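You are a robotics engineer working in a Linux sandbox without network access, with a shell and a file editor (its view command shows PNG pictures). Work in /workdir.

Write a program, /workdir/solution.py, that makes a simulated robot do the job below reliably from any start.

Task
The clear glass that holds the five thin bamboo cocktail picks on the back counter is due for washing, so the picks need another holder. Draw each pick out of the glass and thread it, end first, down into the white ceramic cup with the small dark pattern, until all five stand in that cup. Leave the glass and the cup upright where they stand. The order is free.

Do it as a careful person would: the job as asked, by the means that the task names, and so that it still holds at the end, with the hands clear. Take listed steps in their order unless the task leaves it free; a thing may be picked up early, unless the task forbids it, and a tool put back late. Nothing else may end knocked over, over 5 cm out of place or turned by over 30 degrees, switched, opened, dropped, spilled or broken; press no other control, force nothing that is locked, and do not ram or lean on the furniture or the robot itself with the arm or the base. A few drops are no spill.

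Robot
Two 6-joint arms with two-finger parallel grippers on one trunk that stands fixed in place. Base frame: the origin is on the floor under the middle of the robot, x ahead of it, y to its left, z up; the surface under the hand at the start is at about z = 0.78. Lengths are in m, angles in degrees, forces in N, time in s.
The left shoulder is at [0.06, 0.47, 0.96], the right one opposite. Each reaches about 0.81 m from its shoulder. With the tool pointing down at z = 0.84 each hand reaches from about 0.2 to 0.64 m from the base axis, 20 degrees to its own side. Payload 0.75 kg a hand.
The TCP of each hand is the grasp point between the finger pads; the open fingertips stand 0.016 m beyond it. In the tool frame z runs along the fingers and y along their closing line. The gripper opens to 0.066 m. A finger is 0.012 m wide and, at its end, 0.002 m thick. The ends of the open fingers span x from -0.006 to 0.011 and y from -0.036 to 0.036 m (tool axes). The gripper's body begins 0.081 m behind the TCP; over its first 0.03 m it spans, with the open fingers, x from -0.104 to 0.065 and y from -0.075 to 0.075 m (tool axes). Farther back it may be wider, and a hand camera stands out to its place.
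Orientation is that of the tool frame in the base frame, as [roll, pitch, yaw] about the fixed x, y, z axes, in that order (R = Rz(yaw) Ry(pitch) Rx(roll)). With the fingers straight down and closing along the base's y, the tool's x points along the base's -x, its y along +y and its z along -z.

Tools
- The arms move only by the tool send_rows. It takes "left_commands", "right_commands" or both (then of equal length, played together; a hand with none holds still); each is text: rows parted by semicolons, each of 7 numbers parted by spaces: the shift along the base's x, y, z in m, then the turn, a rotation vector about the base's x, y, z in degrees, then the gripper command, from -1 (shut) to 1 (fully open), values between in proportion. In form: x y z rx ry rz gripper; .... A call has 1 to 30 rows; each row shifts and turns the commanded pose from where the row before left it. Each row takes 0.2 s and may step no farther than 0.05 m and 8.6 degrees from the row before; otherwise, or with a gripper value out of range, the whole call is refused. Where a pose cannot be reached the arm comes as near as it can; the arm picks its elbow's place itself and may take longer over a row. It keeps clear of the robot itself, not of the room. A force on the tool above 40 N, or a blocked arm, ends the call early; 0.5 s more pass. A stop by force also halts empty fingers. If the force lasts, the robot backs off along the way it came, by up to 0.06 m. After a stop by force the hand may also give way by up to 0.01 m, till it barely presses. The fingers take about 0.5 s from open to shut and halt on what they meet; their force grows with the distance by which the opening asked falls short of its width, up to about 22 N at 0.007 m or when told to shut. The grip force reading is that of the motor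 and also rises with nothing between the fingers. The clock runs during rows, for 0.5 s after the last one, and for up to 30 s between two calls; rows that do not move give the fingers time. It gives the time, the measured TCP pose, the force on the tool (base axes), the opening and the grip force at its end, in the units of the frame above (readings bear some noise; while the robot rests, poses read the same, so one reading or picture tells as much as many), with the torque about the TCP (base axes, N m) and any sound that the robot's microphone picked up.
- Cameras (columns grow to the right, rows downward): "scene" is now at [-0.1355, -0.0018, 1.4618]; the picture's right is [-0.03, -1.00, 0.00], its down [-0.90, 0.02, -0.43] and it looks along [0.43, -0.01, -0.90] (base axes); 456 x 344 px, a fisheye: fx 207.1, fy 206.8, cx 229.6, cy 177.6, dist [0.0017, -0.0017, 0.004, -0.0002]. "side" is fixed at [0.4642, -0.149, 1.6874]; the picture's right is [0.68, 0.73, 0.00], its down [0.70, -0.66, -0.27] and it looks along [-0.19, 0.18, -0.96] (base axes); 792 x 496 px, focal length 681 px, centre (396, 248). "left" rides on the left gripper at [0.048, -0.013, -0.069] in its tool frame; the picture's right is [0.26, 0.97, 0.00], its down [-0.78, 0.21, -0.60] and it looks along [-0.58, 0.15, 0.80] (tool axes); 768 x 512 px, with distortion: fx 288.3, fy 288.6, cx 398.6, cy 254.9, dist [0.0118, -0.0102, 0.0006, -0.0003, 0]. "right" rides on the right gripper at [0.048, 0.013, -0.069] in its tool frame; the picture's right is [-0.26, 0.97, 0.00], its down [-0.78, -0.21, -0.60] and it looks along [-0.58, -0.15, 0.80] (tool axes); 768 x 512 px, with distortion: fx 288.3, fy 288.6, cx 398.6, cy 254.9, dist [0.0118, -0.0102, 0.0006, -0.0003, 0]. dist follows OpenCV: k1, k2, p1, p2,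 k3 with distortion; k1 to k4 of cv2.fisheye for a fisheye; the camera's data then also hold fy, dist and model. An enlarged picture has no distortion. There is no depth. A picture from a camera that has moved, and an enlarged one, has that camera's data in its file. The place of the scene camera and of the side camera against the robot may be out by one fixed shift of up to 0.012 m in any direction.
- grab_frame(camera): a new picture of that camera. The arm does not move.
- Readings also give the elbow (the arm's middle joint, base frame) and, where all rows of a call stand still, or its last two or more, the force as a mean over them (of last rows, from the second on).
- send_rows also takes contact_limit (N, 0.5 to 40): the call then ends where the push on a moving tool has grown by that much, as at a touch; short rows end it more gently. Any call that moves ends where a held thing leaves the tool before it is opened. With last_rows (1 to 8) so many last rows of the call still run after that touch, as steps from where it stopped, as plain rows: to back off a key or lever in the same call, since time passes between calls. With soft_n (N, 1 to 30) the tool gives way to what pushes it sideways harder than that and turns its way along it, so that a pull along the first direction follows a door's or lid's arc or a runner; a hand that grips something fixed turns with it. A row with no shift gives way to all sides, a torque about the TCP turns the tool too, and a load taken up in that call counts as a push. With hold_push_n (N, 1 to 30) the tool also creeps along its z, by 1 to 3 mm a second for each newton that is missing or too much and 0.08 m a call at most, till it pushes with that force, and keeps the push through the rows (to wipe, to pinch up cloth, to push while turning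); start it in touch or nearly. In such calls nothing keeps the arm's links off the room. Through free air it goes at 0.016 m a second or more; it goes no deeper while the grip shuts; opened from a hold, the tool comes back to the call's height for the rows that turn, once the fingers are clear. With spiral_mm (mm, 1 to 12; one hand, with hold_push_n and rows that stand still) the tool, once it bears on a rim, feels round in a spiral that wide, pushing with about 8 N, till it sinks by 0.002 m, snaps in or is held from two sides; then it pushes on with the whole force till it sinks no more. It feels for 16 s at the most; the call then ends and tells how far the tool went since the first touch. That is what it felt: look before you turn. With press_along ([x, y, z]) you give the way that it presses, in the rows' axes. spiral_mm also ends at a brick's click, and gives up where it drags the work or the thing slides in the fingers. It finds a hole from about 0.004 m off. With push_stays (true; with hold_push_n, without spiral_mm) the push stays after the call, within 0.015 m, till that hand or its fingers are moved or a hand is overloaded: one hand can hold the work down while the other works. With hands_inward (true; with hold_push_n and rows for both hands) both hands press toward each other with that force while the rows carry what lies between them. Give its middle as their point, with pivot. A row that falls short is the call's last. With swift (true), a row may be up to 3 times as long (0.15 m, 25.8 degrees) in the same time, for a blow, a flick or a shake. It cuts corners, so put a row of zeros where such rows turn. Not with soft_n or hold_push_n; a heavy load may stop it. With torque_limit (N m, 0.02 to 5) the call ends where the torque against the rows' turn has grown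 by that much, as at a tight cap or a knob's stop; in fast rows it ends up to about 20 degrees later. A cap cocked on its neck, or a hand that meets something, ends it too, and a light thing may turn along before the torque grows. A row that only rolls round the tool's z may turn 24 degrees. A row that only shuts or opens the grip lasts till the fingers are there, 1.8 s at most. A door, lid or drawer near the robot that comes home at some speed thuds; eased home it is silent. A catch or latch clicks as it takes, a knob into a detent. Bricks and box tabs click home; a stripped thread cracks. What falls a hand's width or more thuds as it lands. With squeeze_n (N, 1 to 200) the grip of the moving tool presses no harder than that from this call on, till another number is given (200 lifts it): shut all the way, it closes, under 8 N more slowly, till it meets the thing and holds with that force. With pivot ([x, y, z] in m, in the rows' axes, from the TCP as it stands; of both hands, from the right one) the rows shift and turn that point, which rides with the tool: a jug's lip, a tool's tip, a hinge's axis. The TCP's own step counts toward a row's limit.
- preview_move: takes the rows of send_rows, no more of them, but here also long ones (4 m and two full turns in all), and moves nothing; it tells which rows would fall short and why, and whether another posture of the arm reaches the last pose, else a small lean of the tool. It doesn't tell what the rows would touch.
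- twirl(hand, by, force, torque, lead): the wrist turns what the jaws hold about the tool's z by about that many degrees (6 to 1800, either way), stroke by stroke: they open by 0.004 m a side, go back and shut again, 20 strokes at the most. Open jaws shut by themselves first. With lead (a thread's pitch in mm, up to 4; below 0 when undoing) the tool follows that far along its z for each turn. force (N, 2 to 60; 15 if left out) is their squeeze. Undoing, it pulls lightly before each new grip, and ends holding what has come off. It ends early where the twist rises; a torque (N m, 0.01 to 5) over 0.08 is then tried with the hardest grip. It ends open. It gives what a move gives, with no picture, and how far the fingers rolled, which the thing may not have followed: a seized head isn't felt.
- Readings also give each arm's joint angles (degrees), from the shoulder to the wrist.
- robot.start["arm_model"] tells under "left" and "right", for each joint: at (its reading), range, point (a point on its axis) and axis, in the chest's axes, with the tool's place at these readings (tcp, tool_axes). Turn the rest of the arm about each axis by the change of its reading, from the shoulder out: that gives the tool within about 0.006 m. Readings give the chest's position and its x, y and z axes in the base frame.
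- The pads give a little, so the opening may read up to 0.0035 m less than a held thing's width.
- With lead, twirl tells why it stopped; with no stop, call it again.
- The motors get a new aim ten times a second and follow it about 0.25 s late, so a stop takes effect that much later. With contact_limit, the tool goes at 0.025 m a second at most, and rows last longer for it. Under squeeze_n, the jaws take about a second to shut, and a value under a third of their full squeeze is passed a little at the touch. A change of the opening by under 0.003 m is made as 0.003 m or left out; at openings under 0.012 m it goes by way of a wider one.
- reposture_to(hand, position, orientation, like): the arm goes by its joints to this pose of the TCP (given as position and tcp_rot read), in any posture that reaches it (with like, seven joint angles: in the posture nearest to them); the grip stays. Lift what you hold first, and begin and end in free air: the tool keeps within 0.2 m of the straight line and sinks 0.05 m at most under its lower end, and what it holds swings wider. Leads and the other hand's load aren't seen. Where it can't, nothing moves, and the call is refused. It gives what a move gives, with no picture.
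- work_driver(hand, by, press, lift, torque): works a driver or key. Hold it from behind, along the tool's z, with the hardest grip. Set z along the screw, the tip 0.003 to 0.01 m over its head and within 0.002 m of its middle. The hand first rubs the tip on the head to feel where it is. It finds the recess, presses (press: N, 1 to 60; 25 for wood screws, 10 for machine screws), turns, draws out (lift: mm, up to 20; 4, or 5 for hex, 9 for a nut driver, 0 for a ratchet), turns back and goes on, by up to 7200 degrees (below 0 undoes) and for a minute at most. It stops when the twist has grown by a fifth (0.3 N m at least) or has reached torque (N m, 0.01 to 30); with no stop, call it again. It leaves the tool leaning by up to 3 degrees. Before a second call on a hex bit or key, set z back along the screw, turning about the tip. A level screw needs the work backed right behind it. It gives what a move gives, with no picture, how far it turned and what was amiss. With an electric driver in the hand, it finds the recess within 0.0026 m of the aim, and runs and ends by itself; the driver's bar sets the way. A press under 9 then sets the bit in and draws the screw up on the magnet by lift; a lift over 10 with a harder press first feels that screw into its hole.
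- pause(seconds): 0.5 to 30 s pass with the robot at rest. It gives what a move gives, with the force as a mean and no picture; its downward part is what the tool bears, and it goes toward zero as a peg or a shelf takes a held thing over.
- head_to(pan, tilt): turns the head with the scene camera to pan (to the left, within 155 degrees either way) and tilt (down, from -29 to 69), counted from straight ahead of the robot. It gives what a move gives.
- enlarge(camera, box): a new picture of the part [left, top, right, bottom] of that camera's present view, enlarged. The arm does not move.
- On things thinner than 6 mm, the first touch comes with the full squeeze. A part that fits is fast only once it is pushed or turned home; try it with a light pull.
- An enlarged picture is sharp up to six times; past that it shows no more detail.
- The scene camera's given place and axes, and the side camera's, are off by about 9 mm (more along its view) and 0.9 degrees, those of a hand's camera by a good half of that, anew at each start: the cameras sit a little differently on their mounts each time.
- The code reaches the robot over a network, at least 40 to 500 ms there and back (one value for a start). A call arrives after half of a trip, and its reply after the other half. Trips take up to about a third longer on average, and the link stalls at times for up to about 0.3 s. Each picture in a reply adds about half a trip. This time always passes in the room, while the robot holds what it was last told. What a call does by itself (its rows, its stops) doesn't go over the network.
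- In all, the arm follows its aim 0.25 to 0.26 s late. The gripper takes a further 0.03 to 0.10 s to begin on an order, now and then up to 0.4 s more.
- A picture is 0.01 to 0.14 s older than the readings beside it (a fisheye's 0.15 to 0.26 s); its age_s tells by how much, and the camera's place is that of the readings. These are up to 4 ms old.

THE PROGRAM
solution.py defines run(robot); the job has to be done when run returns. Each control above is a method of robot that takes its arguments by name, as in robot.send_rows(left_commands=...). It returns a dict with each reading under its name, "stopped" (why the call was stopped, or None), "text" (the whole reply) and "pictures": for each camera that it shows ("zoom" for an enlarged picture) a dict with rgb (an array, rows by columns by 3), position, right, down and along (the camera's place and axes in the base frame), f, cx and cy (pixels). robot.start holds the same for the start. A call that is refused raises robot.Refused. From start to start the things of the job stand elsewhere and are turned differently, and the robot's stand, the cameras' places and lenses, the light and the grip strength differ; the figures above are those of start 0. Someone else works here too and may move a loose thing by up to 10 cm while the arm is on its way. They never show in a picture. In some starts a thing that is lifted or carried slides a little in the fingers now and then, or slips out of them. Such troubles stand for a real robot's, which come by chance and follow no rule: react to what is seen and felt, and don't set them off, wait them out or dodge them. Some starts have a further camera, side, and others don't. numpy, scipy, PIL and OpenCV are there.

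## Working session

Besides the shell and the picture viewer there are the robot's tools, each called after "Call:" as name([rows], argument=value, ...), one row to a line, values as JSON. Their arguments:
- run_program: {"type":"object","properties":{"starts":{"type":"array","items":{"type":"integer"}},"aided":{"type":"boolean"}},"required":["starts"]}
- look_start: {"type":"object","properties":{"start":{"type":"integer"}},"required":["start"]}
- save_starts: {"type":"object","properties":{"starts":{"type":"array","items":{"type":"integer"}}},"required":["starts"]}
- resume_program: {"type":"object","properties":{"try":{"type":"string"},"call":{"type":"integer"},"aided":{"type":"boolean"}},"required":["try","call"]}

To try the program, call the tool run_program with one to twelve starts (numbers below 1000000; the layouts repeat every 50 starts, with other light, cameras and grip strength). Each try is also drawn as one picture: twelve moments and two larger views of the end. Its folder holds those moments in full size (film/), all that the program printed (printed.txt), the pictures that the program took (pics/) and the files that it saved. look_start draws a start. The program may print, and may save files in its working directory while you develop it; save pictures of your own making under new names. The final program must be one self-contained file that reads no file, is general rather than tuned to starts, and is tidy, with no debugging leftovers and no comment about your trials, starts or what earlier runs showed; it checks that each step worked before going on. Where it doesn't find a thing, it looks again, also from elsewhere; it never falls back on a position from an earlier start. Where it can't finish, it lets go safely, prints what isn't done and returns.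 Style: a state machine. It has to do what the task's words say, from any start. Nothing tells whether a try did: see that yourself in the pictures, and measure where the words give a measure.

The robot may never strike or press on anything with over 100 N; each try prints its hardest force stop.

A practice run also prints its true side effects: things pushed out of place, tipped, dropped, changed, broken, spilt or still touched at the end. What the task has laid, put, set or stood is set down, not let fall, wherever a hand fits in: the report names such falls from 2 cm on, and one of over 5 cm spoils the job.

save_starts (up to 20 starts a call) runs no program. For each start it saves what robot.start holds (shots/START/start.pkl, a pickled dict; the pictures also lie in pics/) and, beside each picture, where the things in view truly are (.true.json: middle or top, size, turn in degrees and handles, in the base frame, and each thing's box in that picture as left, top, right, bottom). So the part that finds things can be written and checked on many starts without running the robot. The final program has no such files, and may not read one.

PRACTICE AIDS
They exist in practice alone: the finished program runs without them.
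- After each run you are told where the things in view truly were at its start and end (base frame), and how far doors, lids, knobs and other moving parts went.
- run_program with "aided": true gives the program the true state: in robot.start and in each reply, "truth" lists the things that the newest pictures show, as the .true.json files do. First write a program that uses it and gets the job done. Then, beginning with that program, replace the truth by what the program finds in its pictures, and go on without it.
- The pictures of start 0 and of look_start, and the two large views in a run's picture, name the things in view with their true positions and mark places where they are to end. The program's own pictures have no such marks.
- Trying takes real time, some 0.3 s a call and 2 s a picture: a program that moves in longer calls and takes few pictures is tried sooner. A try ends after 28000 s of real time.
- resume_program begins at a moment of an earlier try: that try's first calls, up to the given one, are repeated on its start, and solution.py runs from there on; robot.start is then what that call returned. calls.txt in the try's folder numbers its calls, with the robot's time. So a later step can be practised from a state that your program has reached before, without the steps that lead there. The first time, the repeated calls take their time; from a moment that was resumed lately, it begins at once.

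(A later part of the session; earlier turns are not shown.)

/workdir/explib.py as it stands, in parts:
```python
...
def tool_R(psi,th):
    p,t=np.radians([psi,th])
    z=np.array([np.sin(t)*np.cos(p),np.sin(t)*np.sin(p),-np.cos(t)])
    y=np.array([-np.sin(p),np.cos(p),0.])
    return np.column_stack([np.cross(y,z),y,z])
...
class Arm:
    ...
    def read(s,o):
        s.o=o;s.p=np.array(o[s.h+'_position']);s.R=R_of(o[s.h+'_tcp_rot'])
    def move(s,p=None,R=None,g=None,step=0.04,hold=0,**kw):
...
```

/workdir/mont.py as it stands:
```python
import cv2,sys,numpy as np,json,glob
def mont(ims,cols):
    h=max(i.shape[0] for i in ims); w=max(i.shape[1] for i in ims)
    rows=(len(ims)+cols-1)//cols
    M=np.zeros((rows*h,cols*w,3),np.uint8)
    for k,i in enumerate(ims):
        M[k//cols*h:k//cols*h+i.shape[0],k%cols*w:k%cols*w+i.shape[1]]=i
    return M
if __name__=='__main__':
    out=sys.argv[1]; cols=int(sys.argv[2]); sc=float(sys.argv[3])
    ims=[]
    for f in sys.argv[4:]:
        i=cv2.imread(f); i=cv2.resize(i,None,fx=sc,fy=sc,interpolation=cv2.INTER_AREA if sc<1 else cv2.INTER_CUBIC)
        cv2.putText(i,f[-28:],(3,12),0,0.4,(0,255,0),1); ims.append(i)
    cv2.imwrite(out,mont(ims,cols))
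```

```bash
cd /workdir; ls -R runs/003_start0 | head -70; cat runs/003_start0/calls.txt; head -c 2500 runs/003_start0/printed.txt
```

```text
runs/003_start0:
calls.txt
film
film.png
log.pkl
pics
printed.txt
solution.py

runs/003_start0/film:
00_0s.png
01_0s.png
02_4s.png
03_4s.png
04_4s.png
05_9s.png
06_9s.png
07_15s.png
08_15s.png
09_15s.png
10_18s.png
11_18s.png

runs/003_start0/pics:
000_left.json
000_left.png
000_right.json
000_right.png
000_scene.json
000_scene.png
000_side.json
000_side.png
003_scene.json
003_scene.png
004_zoom.json
004_zoom.png
006_right.json
006_right.png
008_right.json
008_right.png
011_right.json
011_right.png
013_right.json
013_right.png
016_right.json
016_right.png
018_zoom.json
018_zoom.png
019_zoom.json
019_zoom.png
020_side.json
020_side.png
1 1.4 s head_to
2 3.9 s send_rows
3 4.2 s grab_frame
4 4.6 s enlarge
5 7.1 s send_rows
6 7.3 s grab_frame
7 9.2 s send_rows
8 9.4 s grab_frame
9 11.1 s send_rows
10 11.3 s grab_frame
11 12.8 s send_rows
12 13.0 s grab_frame
13 14.7 s send_rows
14 14.9 s grab_frame
15 16.6 s send_rows
16 16.8 s enlarge
17 17.2 s enlarge
18 17.5 s grab_frame
[{'name': 'bamboo pick', 'centre': [0.449, -0.09, 0.858], 'size': [0.007, 0.003, 0.14], 'yaw': 116.0, 'tilt': 7, 'foot_top_z': [0.788, 0.928]}, {'name': 'patterned cup', 'centre': [0.447, -0.005, 0.832], 'size': [0.082, 0.082, 0.105], 'yaw': 76.0, 'tilt': 0, 'foot_top_z': [0.78, 0.885]}, {'name': 'bamboo pick', 'centre': [0.471, -0.09, 0.858], 'size': [0.007, 0.003, 0.14], 'yaw': 65.0, 'tilt': 7, 'foot_top_z': [0.788, 0.928]}, {'name': 'bamboo pick', 'centre': [0.485, -0.107, 0.858], 'size': [0.007, 0.003, 0.14], 'yaw': 13.0, 'tilt': 7, 'foot_top_z': [0.788, 0.928]}, {'name': 'bamboo pick', 'centre': [0.48, -0.129, 0.858], 'size': [0.007, 0.003, 0.14], 'yaw': -38.0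, 'tilt': 7, 'foot_top_z': [0.788, 0.928]}, {'name': 'bamboo pick', 'centre': [0.46, -0.139, 0.858], 'size': [0.007, 0.003, 0.14], 'yaw': -90.0, 'tilt': 8, 'foot_top_z': [0.788, 0.928]}, {'name': 'garnish jar', 'centre': [0.46, -0.318, 0.842], 'size': [0.076, 0.076, 0.125], 'yaw': 60.0, 'tilt': 0, 'foot_top_z': [0.78, 0.905]}, {'name': 'water glass', 'centre': [0.46, -0.113, 0.833], 'size': [0.074, 0.07, 0.105], 'yaw': -90.0, 'tilt': 0, 'foot_top_z': [0.78, 0.885]}, {'name': 'garnish jar', 'centre': [0.47, -0.445, 0.837], 'size': [0.072, 0.072, 0.115], 'yaw': 80.0, 'tilt': 0, 'foot_top_z': [0.78, 0.895]}, {'name': 'syrup squeeze bottle', 'centre': [0.6, -0.382, 0.897], 'size': [0.06, 0.06, 0.235], 'yaw': -90.0, 'tilt': 0, 'foot_top_z': [0.78, 1.015]}, {'name': 'garnish jar', 'centre': [0.48, -0.524, 0.835], 'size': [0.072, 0.072, 0.11], 'yaw': -90.0, 'tilt': 0, 'foot_top_z': [0.78, 0.89]}, {'name': 'chopping board', 'centre': [0.47, 0.32, 0.786], 'size': [0.5, 0.23, 0.012], 'yaw': -89.0, 'tilt': 0, 'foot_top_z': [0.78, 0.792]}]
time: 1.4
left_position: [0.2878, 0.0377, 1.0697]
left_tcp_rot: [179.0, -0.5, 180.0]
left_wrist_force: [-8.6, 17.1, -10.9]
left_torque: [-0.36, -0.21, 0.02]
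left_width: 0.0659
left_finger_force: 0.0
left_joint angles: [62.2, 30.5, 0.0, 43.8, 0.0, 106.9, 62.2]
left_elbow: [0.155, 0.2901, 1.188]
right_position: [0.3424, -0.2401, 1.0717]
right_tcp_rot: [-179.6, -0.4, -179.9]
right_wrist_force: [1.5, 0.0, 1.6]
right_torque: [-0.02, 0.2, 0.04]
right_width: 0.0659
right_finger_force: 0.1
right_joint angles: [39.1, 1.3, 0.0, 86.2, 0.0, 93.1, 39.0]
right_elbow: [0.1121, -0.4279, 1.2591]
chest position: [0.0, 0.0001, 0.9601]
chest axes: [[1.0, 0.0, 0.0], [0.0, 1.0, 0.0], [0.0, 0.0, 1.0]]
head pan, tilt: [-0.1, 48.0]
['stopped', 'text', 'time', 'left_position', 'left_tcp_rot', 'left
```

View /workdir/runs/003_start0/film.png

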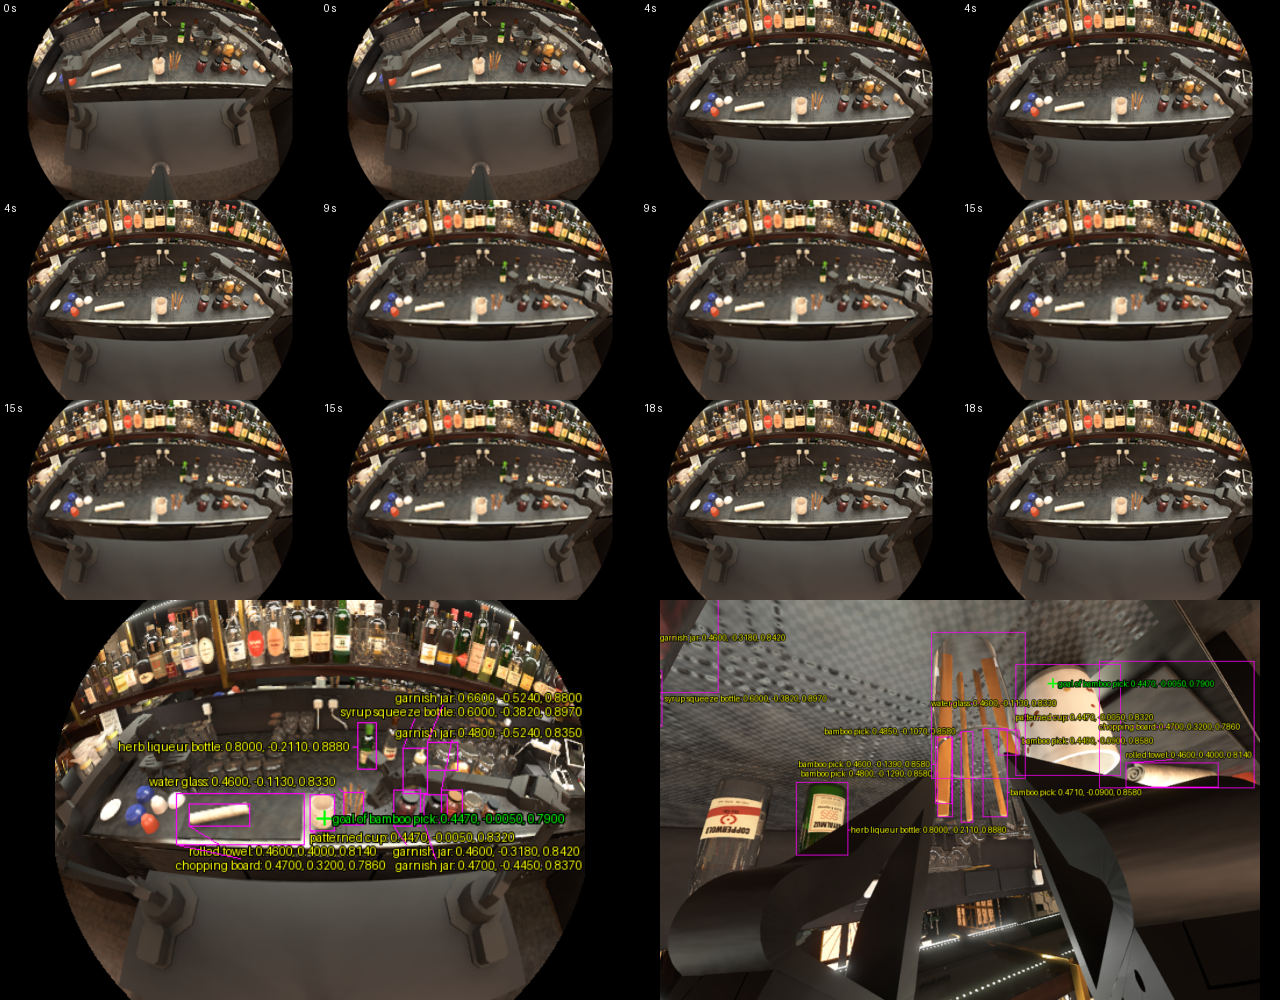

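```bash
cd /workdir; P=runs/003_start0/pics; python3 mont.py v/a.png 2 1 $P/006_right.png $P/008_right.png $P/011_right.png $P/013_right.png $P/016_right.png $P/018_zoom.png; python3 mont.py v/b.png 2 1.7 $P/004_zoom.png $P/019_zoom.png
```

```text
(no output)
```

View /workdir/v/a.png

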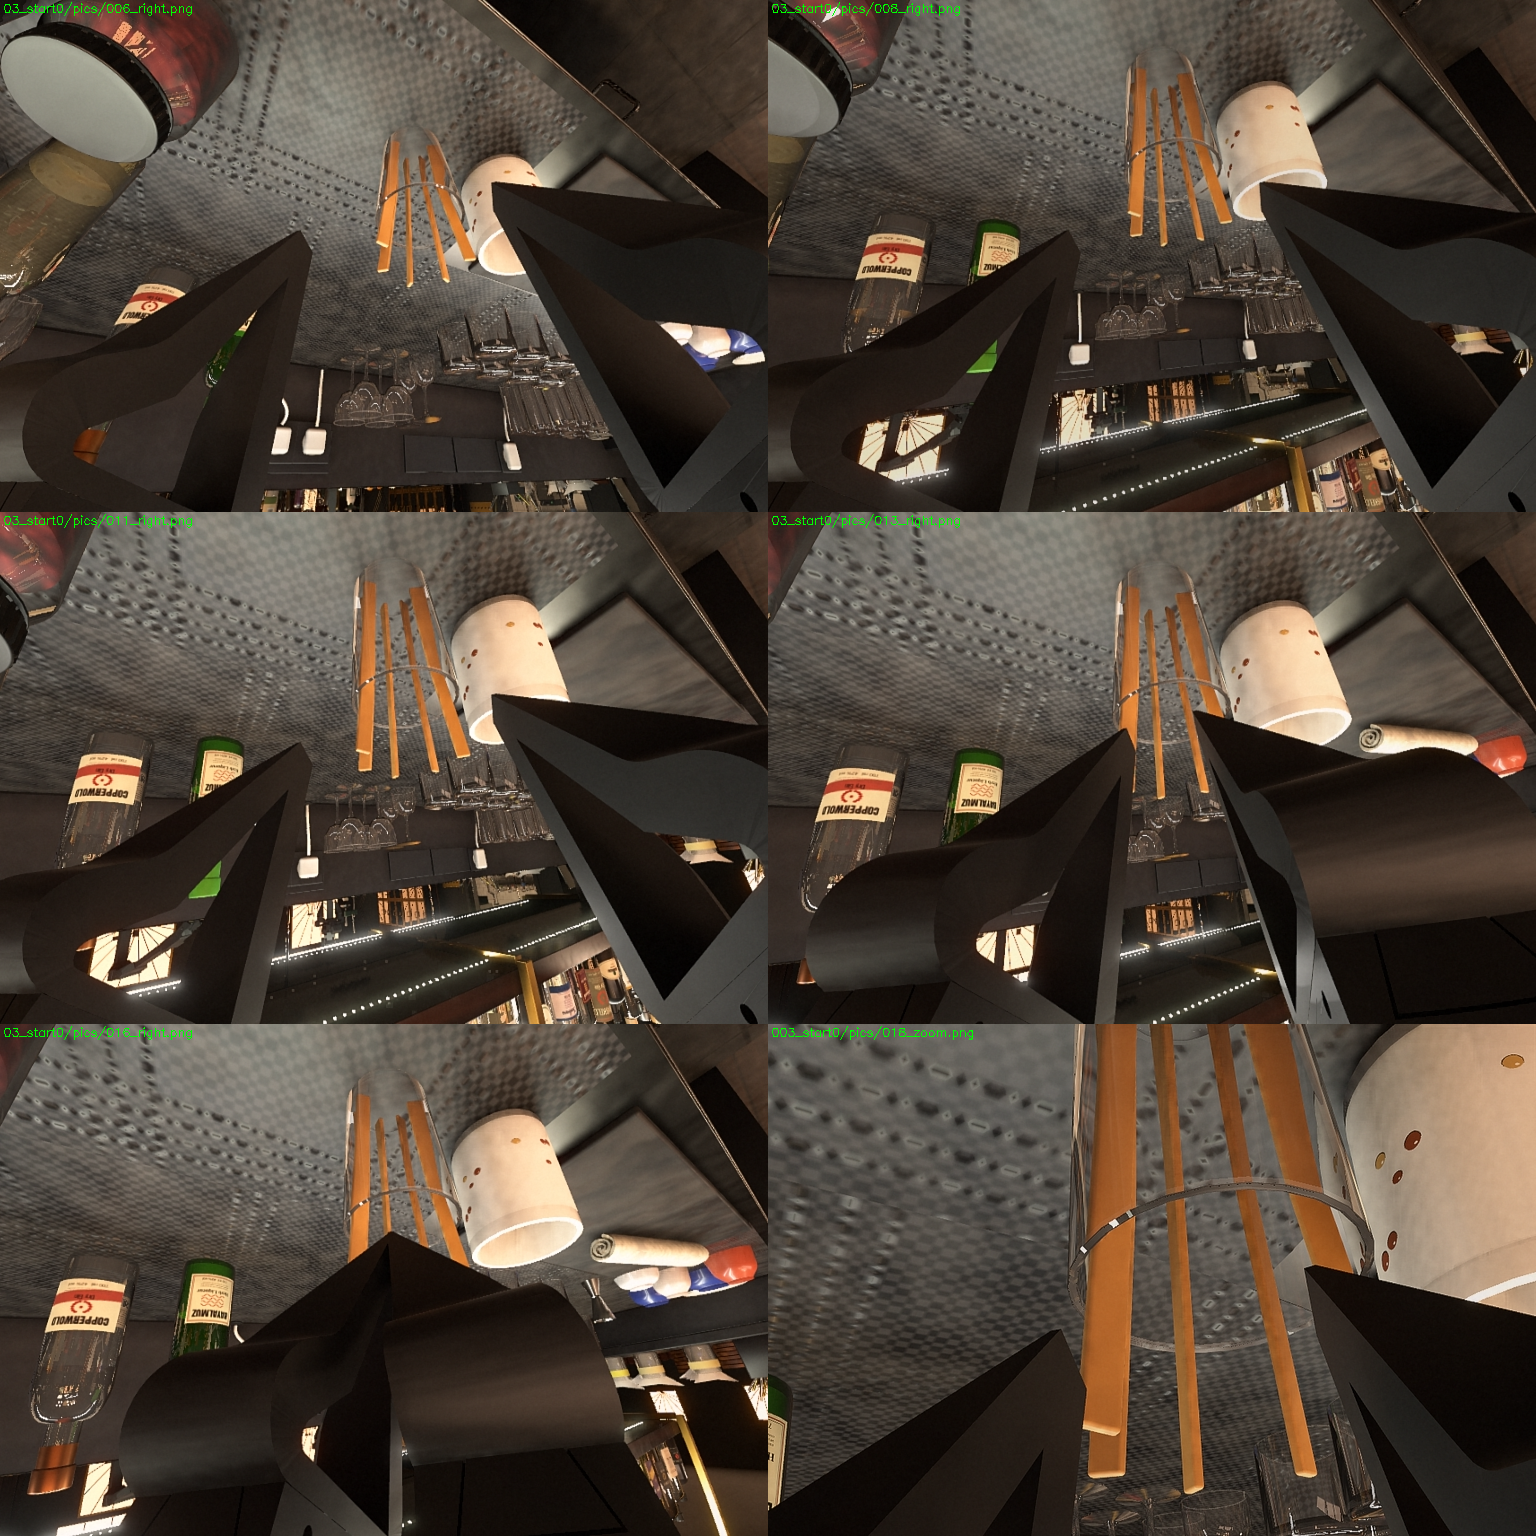

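View /workdir/v/b.png

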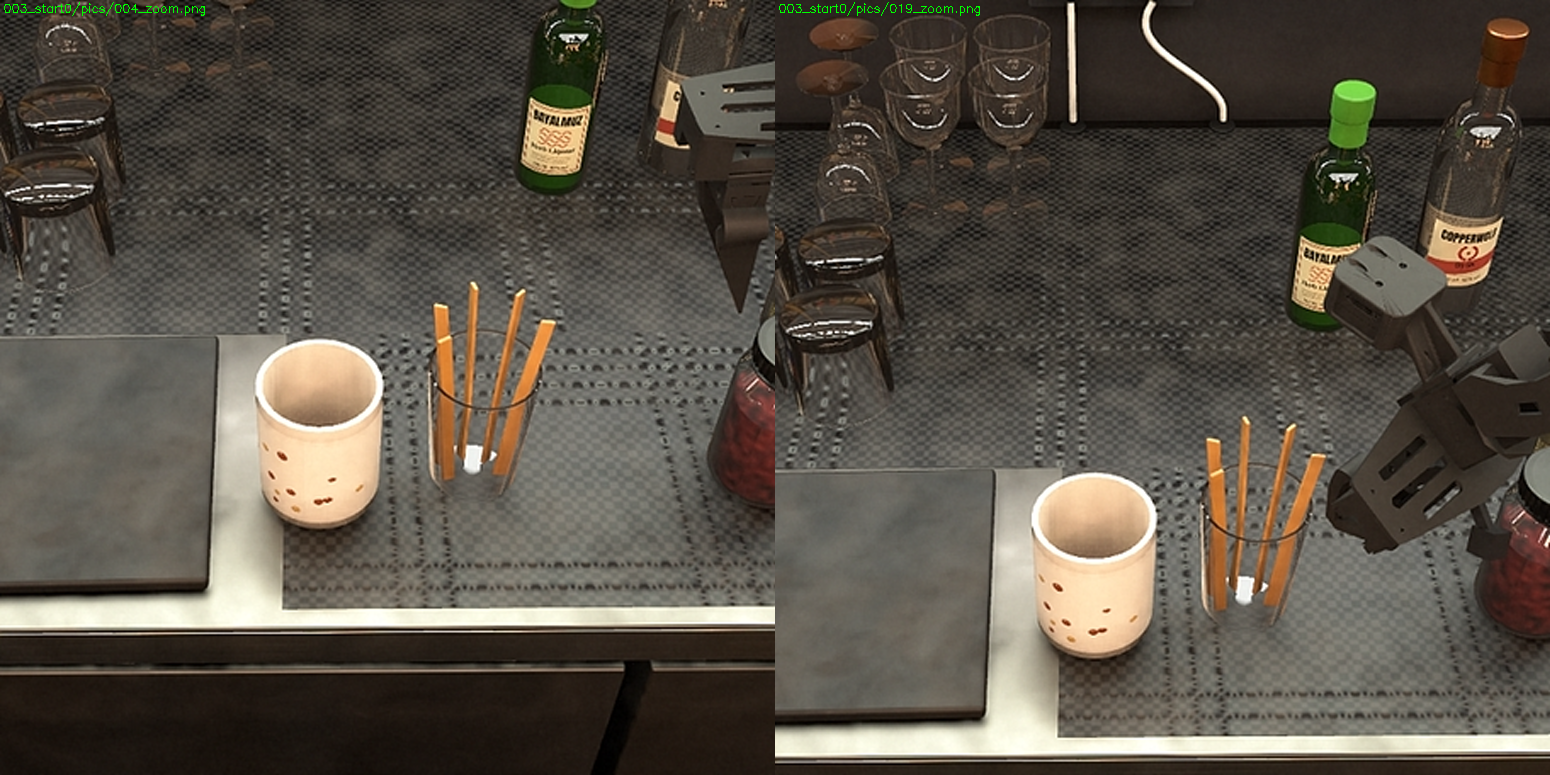

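```bash
cd /workdir; cat > an.py <<'E'
import pickle,numpy as np,cv2,sys
from scipy.spatial.transform import Rotation as Rot
def axes(p): return np.column_stack([p['right'],p['down'],p['along']])
def proj(p,X,R=None,t=None):
    R=axes(p) if R is None else R; t=np.array(p['position']) if t is None else t
    c=(np.atleast_2d(X)-t)@R
    K=np.array([[p['f'],0,p['cx']],[0,p.get('fy',p['f']),p['cy']],[0,0,1.]])
    if p.get('model')=='fisheye':
        return cv2.fisheye.projectPoints(c[:,None].copy(),np.zeros(3),np.zeros(3),K,np.array(p['dist'],float))[0][:,0]
    return cv2.projectPoints(c,np.zeros(3),np.zeros(3),K,np.array(p.get('dist',[0]*5),float))[0][:,0]
def pick_ends(t):
    c=np.array(t['centre']); a=np.radians(t['yaw']); ti=np.radians(7.3)
    d=np.array([np.sin(ti)*np.cos(a),np.sin(ti)*np.sin(a),np.cos(ti)])
    return c-0.07*d,c+0.07*d
def draw(p,T,R=None,t=None):
    im=np.ascontiguousarray(p['rgb'][:,:,::-1]).copy()
    for th in T:
        if th['name']=='bamboo pick':
            q=proj(p,np.array(pick_ends(th)),R,t); cv2.line(im,tuple((q[0]*8).astype(int)),tuple((q[1]*8).astype(int)),(0,255,0),1,16,3)
        if th['name'] in('patterned cup','water glass'):
            a=np.linspace(0,6.283,40); r=th['size'][0]/2
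            for z in (0.78,0.885):
                q=proj(p,np.c_[th['centre'][0]+r*np.cos(a),th['centre'][1]+r*np.sin(a),a*0+z],R,t)
                cv2.polylines(im,[(q*8).astype(np.int32)],True,(255,255,0),1,16,3)
    return im
E
python3 - <<'E'
from an import *
from mont import mont
L=pickle.load(open('runs/003_start0/log.pkl','rb'))
T=L[1][1]['truth']
ims=[]
for tag,o in L:
    for c,p in o['pictures'].items():
        if tag in('r','zoom','z'): ims.append(draw(p,T))
cv2.imwrite('v/a.png',mont(ims[:6],2))
E
```

```text
(no output)
```

View /workdir/v/a.png

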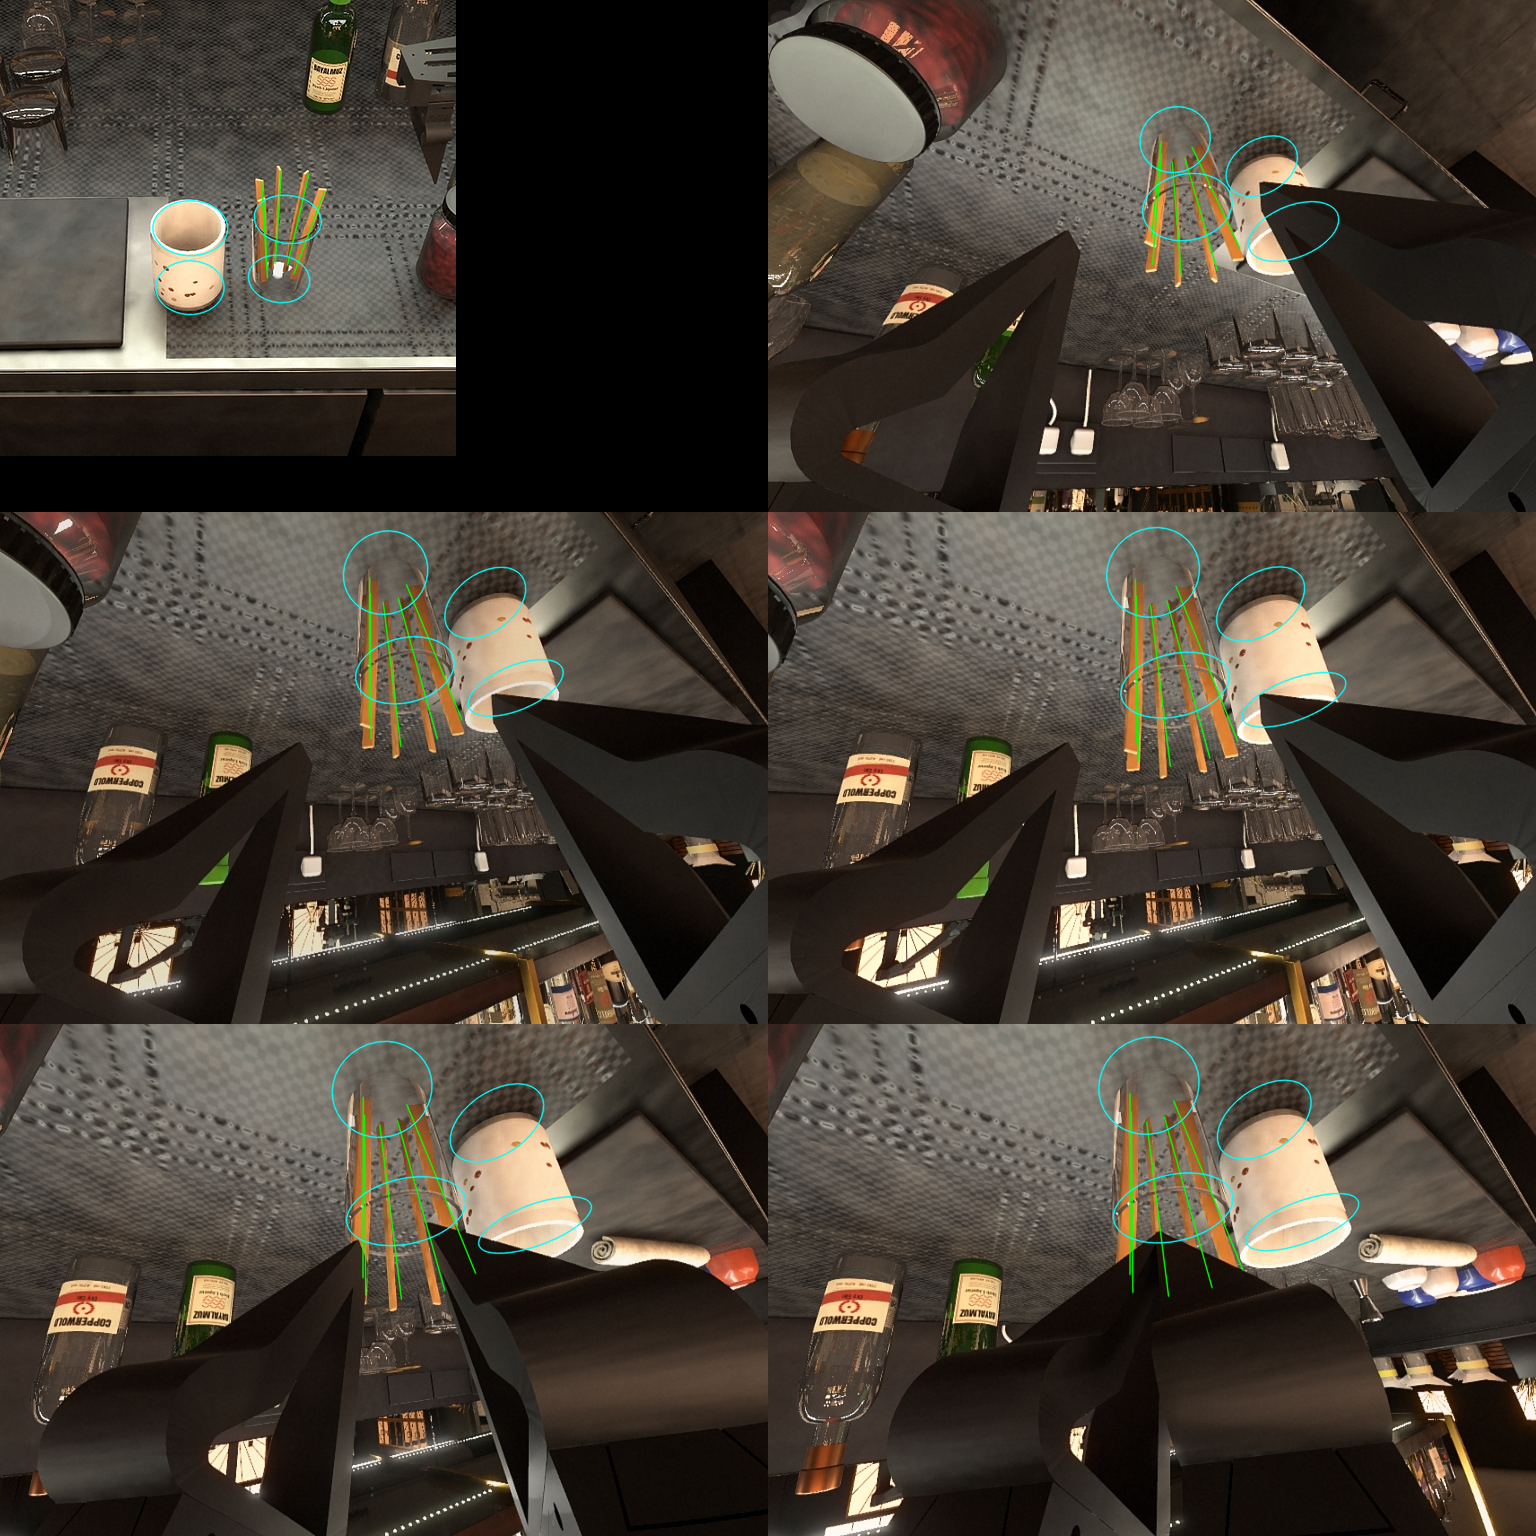

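```bash
cd /workdir; cat > exp2.py <<'E'
def run(robot):
    A=Arm(robot,'right')
    psi=48;R=tool_R(psi,22);p=np.array([0.40,-0.10,0.99])
    A.move([0.36,-0.2,1.03],R,-0.3)
    A.move(p)
    for k in range(3): A.move()
    o=robot.pause(seconds=3);A.read(o);print('pause',((A.p-p)*1000).round(1))
    u=np.array([np.cos(np.radians(psi)),np.sin(np.radians(psi)),0]);w=np.array([-u[1],u[0],0]);z=np.array([0,0,1.])
    B=np.array([u,w,z])
    for nm,d in (('u',u),('w',w),('z',z)):
        for s in [3,3,3,3,-3,-3,-3,-3,-3,-3,-3,-3,3,3,3,3]:
            b=A.p.copy()
            A.move(A.cp+d*s/1000)
            print('   ',nm,s,'moved',(B@(A.p-b)*1000).round(1),'err',(B@(A.p-A.cp)*1000).round(1),A.o['right_joint angles'])
    print(robot.preview_move(right_commands='0.2 0.2 0 0 0 0 1')['text'])
E
cat explib.py exp2.py > solution.py
```

```text
(no output)
```

Call:
run_program(starts=[0,1], aided=true)

```text
start 0: the program ran to its end; ended at 56 s after 55 calls; force stops 0; side effects: none; picture: runs/004_start0/film.png
truly, at the start (base frame, m): bamboo pick middle [0.449, -0.09, 0.858], turned 116.0 degrees; patterned cup middle [0.447, -0.005, 0.832], turned 76.0 degrees; bamboo pick middle [0.471, -0.09, 0.858], turned 65.0 degrees; bamboo pick middle [0.485, -0.107, 0.858], turned 13.0 degrees; bamboo pick middle [0.48, -0.129, 0.858], turned -38.0 degrees; bamboo pick middle [0.46, -0.139, 0.858], turned -90.0 degrees; garnish jar middle [0.46, -0.318, 0.842], turned 60.0 degrees; water glass middle [0.46, -0.113, 0.833], turned -90.0 degrees; garnish jar middle [0.47, -0.445, 0.837], turned 80.0 degrees; syrup squeeze bottle middle [0.6, -0.382, 0.897], turned -90.0 degrees; garnish jar middle [0.48, -0.524, 0.835], turned -90.0 degrees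; chopping board middle [0.47, 0.32, 0.786], turned -89.0 degrees
truly, at the end (base frame, m): bamboo pick middle [0.449, -0.09, 0.858], turned 116.0 degrees; patterned cup middle [0.447, -0.005, 0.832], turned 76.0 degrees; bamboo pick middle [0.471, -0.09, 0.858], turned 65.0 degrees; bamboo pick middle [0.485, -0.107, 0.858], turned 13.0 degrees; bamboo pick middle [0.48, -0.129, 0.858], turned -38.0 degrees; bamboo pick middle [0.46, -0.139, 0.858], turned -90.0 degrees; water glass middle [0.46, -0.113, 0.833], turned -90.0 degrees; garnish jar middle [0.46, -0.318, 0.842], turned 60.0 degrees; syrup squeeze bottle middle [0.6, -0.382, 0.897], turned -90.0 degrees; garnish jar middle [0.47, -0.445, 0.837], turned 80.0 degrees; herb liqueur bottle middle [0.8, -0.211, 0.888], turned -103.0 degrees; chopping board middle [0.47, 0.32, 0.786], turned -89.0 degrees; rocks glass middle [0.69, 0.205, 0.824], turned -90.0 degrees
[ 0.4   -0.1    0.996] err mm [-0.6 -0.7  0.7] rot [0.5 0.6 0.1] F [5.2, 3.2, 5.9] w 0.0228 0.1 None []
    z -3 moved [ 1.6 -0.1  0.6] err [-0.9 -0.   0.7] [47.0, 14.3, 0.0, 86.1, 1.3, 57.7, -1.5]
right t 47.1 cmd [ 0.4   -0.1    0.993] err mm [-0.5 -0.5  1.9] rot [0.6 0.5 0.1] F [5.1, 3.9, 7.9] w 0.0228 0.0 None []
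    z -3 moved [ 0.2  0.1 -1.8] err [-0.7  0.   1.9] [47.0, 14.3, 0.0, 86.4, 1.3, 57.2, -1.5]
right t 48.0 cmd [ 0.4  -0.1   0.99] err mm [-0.5 -0.3  2.6] rot [0.7 0.3 0.1] F [3.8, 3.8, 7.0] w 0.0228 0.0 None []
    z -3 moved [ 0.1  0.1 -2.3] err [-0.6  0.2  2.6] [47.0, 14.3, 0.0, 86.9, 1.3, 56.5, -1.5]
right t 49.0 cmd [ 0.4   -0.1    0.987] err mm [-0.4 -0.2  3.9] rot [0.9 0.2 0.1] F [3.1, 2.9, 7.4] w 0.0228 0.1 None []
    z -3 moved [ 0.1 -0.  -1.7] err [-0.4  0.2  3.9] [47.0, 14.3, 0.0, 87.3, 1.3, 56.0, -1.5]
right t 49.9 cmd [ 0.4   -0.1    0.984] err mm [-0.6 -0.2  4.1] rot [0.8 0.1 0.1] F [2.8, 1.7, 7.8] w 0.0228 0.0 None []
    z -3 moved [-0.1  0.1 -2.8] err [-0.6  0.3  4.1] [47.0, 14.4, 0.0, 87.6, 1.3, 55.5, -1.5]
right t 50.9 cmd [ 0.4   -0.1    0.981] err mm [-0.7 -0.1  3.7] rot [0.8 0.1 0.1] F [2.3, 2.2, 7.7] w 0.0228 0.1 None []
    z -3 moved [ 0.   0.1 -3.4] err [-0.5  0.5  3.7] [47.0, 14.6, 0.0, 88.2, 1.3, 54.9, -1.5]
right t 51.8 cmd [ 0.4   -0.1    0.978] err mm [-1.  -0.6  4.2] rot [0.7 0.2 0.1] F [1.2, 2.7, 7.3] w 0.0228 0.0 None []
    z -3 moved [-0.6 -0.1 -2.5] err [-1.1  0.3  4.2] [47.0, 14.6, 0.0, 88.6, 1.3, 54.5, -1.5]
right t 52.8 cmd [ 0.4   -0.1    0.981] err mm [-1.  -0.6  0. ] rot [0.7 0.3 0.1] F [-2.2, -0.1, 1.4] w 0.0228 0.0 None []
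    z 3 moved [ 0.   0.  -1.2] err [-1.1  0.3  0. ] [47.0, 14.7, 0.0, 88.6, 1.3, 54.5, -1.5]
right t 53.7 cmd [ 0.4   -0.1    0.984] err mm [-1.9 -1.8 -3.4] rot [0.3 0.6 0.1] F [-7.3, -7.2, -3.4] w 0.0228 0.3 None []
    z 3 moved [-1.5 -0.1 -0.4] err [-2.6  0.2 -3.4] [47.0, 14.7, 0.0, 88.6, 1.3, 54.9, -1.5]
right t 54.6 cmd [ 0.4   -0.1    0.987] err mm [-2.7 -2.7 -6.6] rot [0.1 1.  0.1] F [-8.8, -10.1, -7.1] w 0.0228 0.1 None []
    z 3 moved [-1.2 -0.  -0.2] err [-3.8  0.2 -6.6] [47.0, 14.7, 0.0, 88.5, 1.3, 55.4, -1.5]
right t 55.6 cmd [ 0.4  -0.1   0.99] err mm [-2.6 -2.5 -7.5] rot [-0.   1.   0.1] F [-10.1, -9.6, -6.0] w 0.0228 0.1 None []
    z 3 moved [0.2 0.1 2.1] err [-3.6  0.3 -7.5] [47.0, 14.7, 0.0, 88.1, 1.3, 55.9, -1.5]
right hand would fall short: row 1 (row 1: the arm is stretched; short by 0.143 m and 0.0 degrees; no clear posture reaches the last pose from here)

start 1: the program ran to its end; ended at 65 s after 55 calls; force stops 0; side effects: none; picture: runs/004_start1/film.png
truly, at the start (base frame, m): bamboo pick middle [0.449, -0.04, 0.858], turned 116.0 degrees; patterned cup middle [0.406, 0.036, 0.832], turned -89.0 degrees; bamboo pick middle [0.471, -0.04, 0.858], turned 65.0 degrees; bamboo pick middle [0.485, -0.057, 0.858], turned 13.0 degrees; bamboo pick middle [0.48, -0.079, 0.858], turned -38.0 degrees; bamboo pick middle [0.46, -0.089, 0.858], turned -90.0 degrees; garnish jar middle [0.46, -0.268, 0.842], turned 60.0 degrees; water glass middle [0.46, -0.063, 0.833], turned -90.0 degrees; garnish jar middle [0.47, -0.395, 0.837], turned 80.0 degrees; syrup squeeze bottle middle [0.6, -0.332, 0.897], turned -90.0 degrees
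truly, at the end (base frame, m): bamboo pick middle [0.449, -0.04, 0.858], turned 116.0 degrees; patterned cup middle [0.406, 0.036, 0.832], turned -89.0 degrees; bamboo pick middle [0.471, -0.04, 0.858], turned 65.0 degrees; bamboo pick middle [0.485, -0.057, 0.858], turned 13.0 degrees; bamboo pick middle [0.48, -0.079, 0.858], turned -38.0 degrees; bamboo pick middle [0.46, -0.089, 0.858], turned -90.0 degrees; water glass middle [0.46, -0.063, 0.833], turned -90.0 degrees; garnish jar middle [0.46, -0.268, 0.842], turned 60.0 degrees; syrup squeeze bottle middle [0.6, -0.332, 0.897], turned -90.0 degrees; garnish jar middle [0.47, -0.395, 0.837], turned 80.0 degrees; garnish jar middle [0.48, -0.474, 0.835], turned -90.0 degrees; herb liqueur bottle middle [0.8, -0.161, 0.888], turned -103.0 degrees
.4   -0.1    0.996] err mm [-1.9 -2.3  0.1] rot [0.3 0.9 0.2] F [3.4, 2.9, 4.7] w 0.0233 0.1 None []
    z -3 moved [1.4 0.1 0.5] err [-3.  -0.1  0.1] [46.9, 14.2, 0.0, 86.3, 1.5, 58.0, -1.8]
right t 54.3 cmd [ 0.4   -0.1    0.993] err mm [-1.3 -1.6  2.6] rot [0.5 0.7 0.2] F [3.8, 5.0, 5.8] w 0.0233 0.2 None []
    z -3 moved [ 0.9  0.  -0.5] err [-2.1 -0.1  2.6] [46.9, 14.2, 0.0, 86.4, 1.5, 57.6, -1.8]
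right t 55.4 cmd [ 0.4  -0.1   0.99] err mm [-1.6 -1.9  3. ] rot [0.6 0.6 0.2] F [5.1, 2.5, 6.0] w 0.0233 0.1 None []
    z -3 moved [-0.4  0.  -2.6] err [-2.5 -0.1  3. ] [46.9, 14.2, 0.0, 87.0, 1.5, 56.9, -1.8]
right t 56.5 cmd [ 0.4   -0.1    0.987] err mm [-1.6 -2.1  3.8] rot [0.6 0.6 0.2] F [3.3, 3.5, 6.1] w 0.0233 0.1 None []
    z -3 moved [-0.1 -0.1 -2.2] err [-2.6 -0.2  3.8] [46.9, 14.2, 0.0, 87.4, 1.5, 56.4, -1.8]
right t 57.6 cmd [ 0.4   -0.1    0.984] err mm [-1.5 -1.8  4.8] rot [0.7 0.5 0.2] F [3.2, 1.7, 6.4] w 0.0233 0.1 None []
    z -3 moved [ 0.3  0.1 -2. ] err [-2.3 -0.1  4.8] [46.9, 14.2, 0.0, 87.8, 1.5, 55.9, -1.8]
right t 58.7 cmd [ 0.4   -0.1    0.981] err mm [-1.7 -2.1  4.9] rot [0.7 0.5 0.2] F [1.3, 2.1, 6.7] w 0.0233 0.0 None []
    z -3 moved [-0.4 -0.1 -2.9] err [-2.7 -0.1  4.9] [46.9, 14.3, 0.0, 88.3, 1.5, 55.3, -1.8]
right t 59.8 cmd [ 0.4   -0.1    0.978] err mm [-1.8 -2.5  5.1] rot [0.7 0.5 0.2] F [2.8, 1.5, 7.7] w 0.0233 0.1 None []
    z -3 moved [-0.4 -0.2 -2.8] err [-3.1 -0.3  5.1] [46.9, 14.3, 0.0, 88.8, 1.5, 54.8, -1.8]
right t 61.0 cmd [ 0.4   -0.1    0.981] err mm [-2.4 -2.8  1.3] rot [0.6 0.6 0.2] F [-6.3, -6.6, -1.6] w 0.0233 0.1 None []
    z 3 moved [-0.6  0.2 -0.8] err [-3.7 -0.1  1.3] [46.9, 14.3, 0.0, 88.8, 1.5, 54.9, -1.8]
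right t 62.2 cmd [ 0.4   -0.1    0.984] err mm [-3.4 -3.7 -2.1] rot [0.3 0.9 0.2] F [-7.4, -7.9, -3.6] w 0.0233 0.0 None []
    z 3 moved [-1.3  0.1 -0.4] err [-5.   0.1 -2.1] [46.9, 14.4, 0.0, 88.8, 1.5, 55.3, -1.8]
right t 63.3 cmd [ 0.4   -0.1    0.987] err mm [-4.  -4.2 -5.4] rot [-0.   1.2  0.2] F [-9.2, -10.5, -6.0] w 0.0233 0.0 None []
    z 3 moved [-0.8  0.1 -0.3] err [-5.8  0.2 -5.4] [46.9, 14.4, 0.0, 88.7, 1.5, 55.7, -1.8]
right t 64.3 cmd [ 0.4  -0.1   0.99] err mm [-4.4 -4.5 -6.8] rot [-0.2  1.3  0.2] F [-6.4, -9.6, -6.5] w 0.0233 0.0 None []
    z 3 moved [-0.5  0.1  1.6] err [-6.3  0.3 -6.8] [46.9, 14.4, 0.0, 88.3, 1.5, 56.4, -1.8]
right hand would fall short: row 1 (row 1: the arm is stretched; short by 0.141 m and 0.0 degrees; no clear posture reaches the last pose from here)
```

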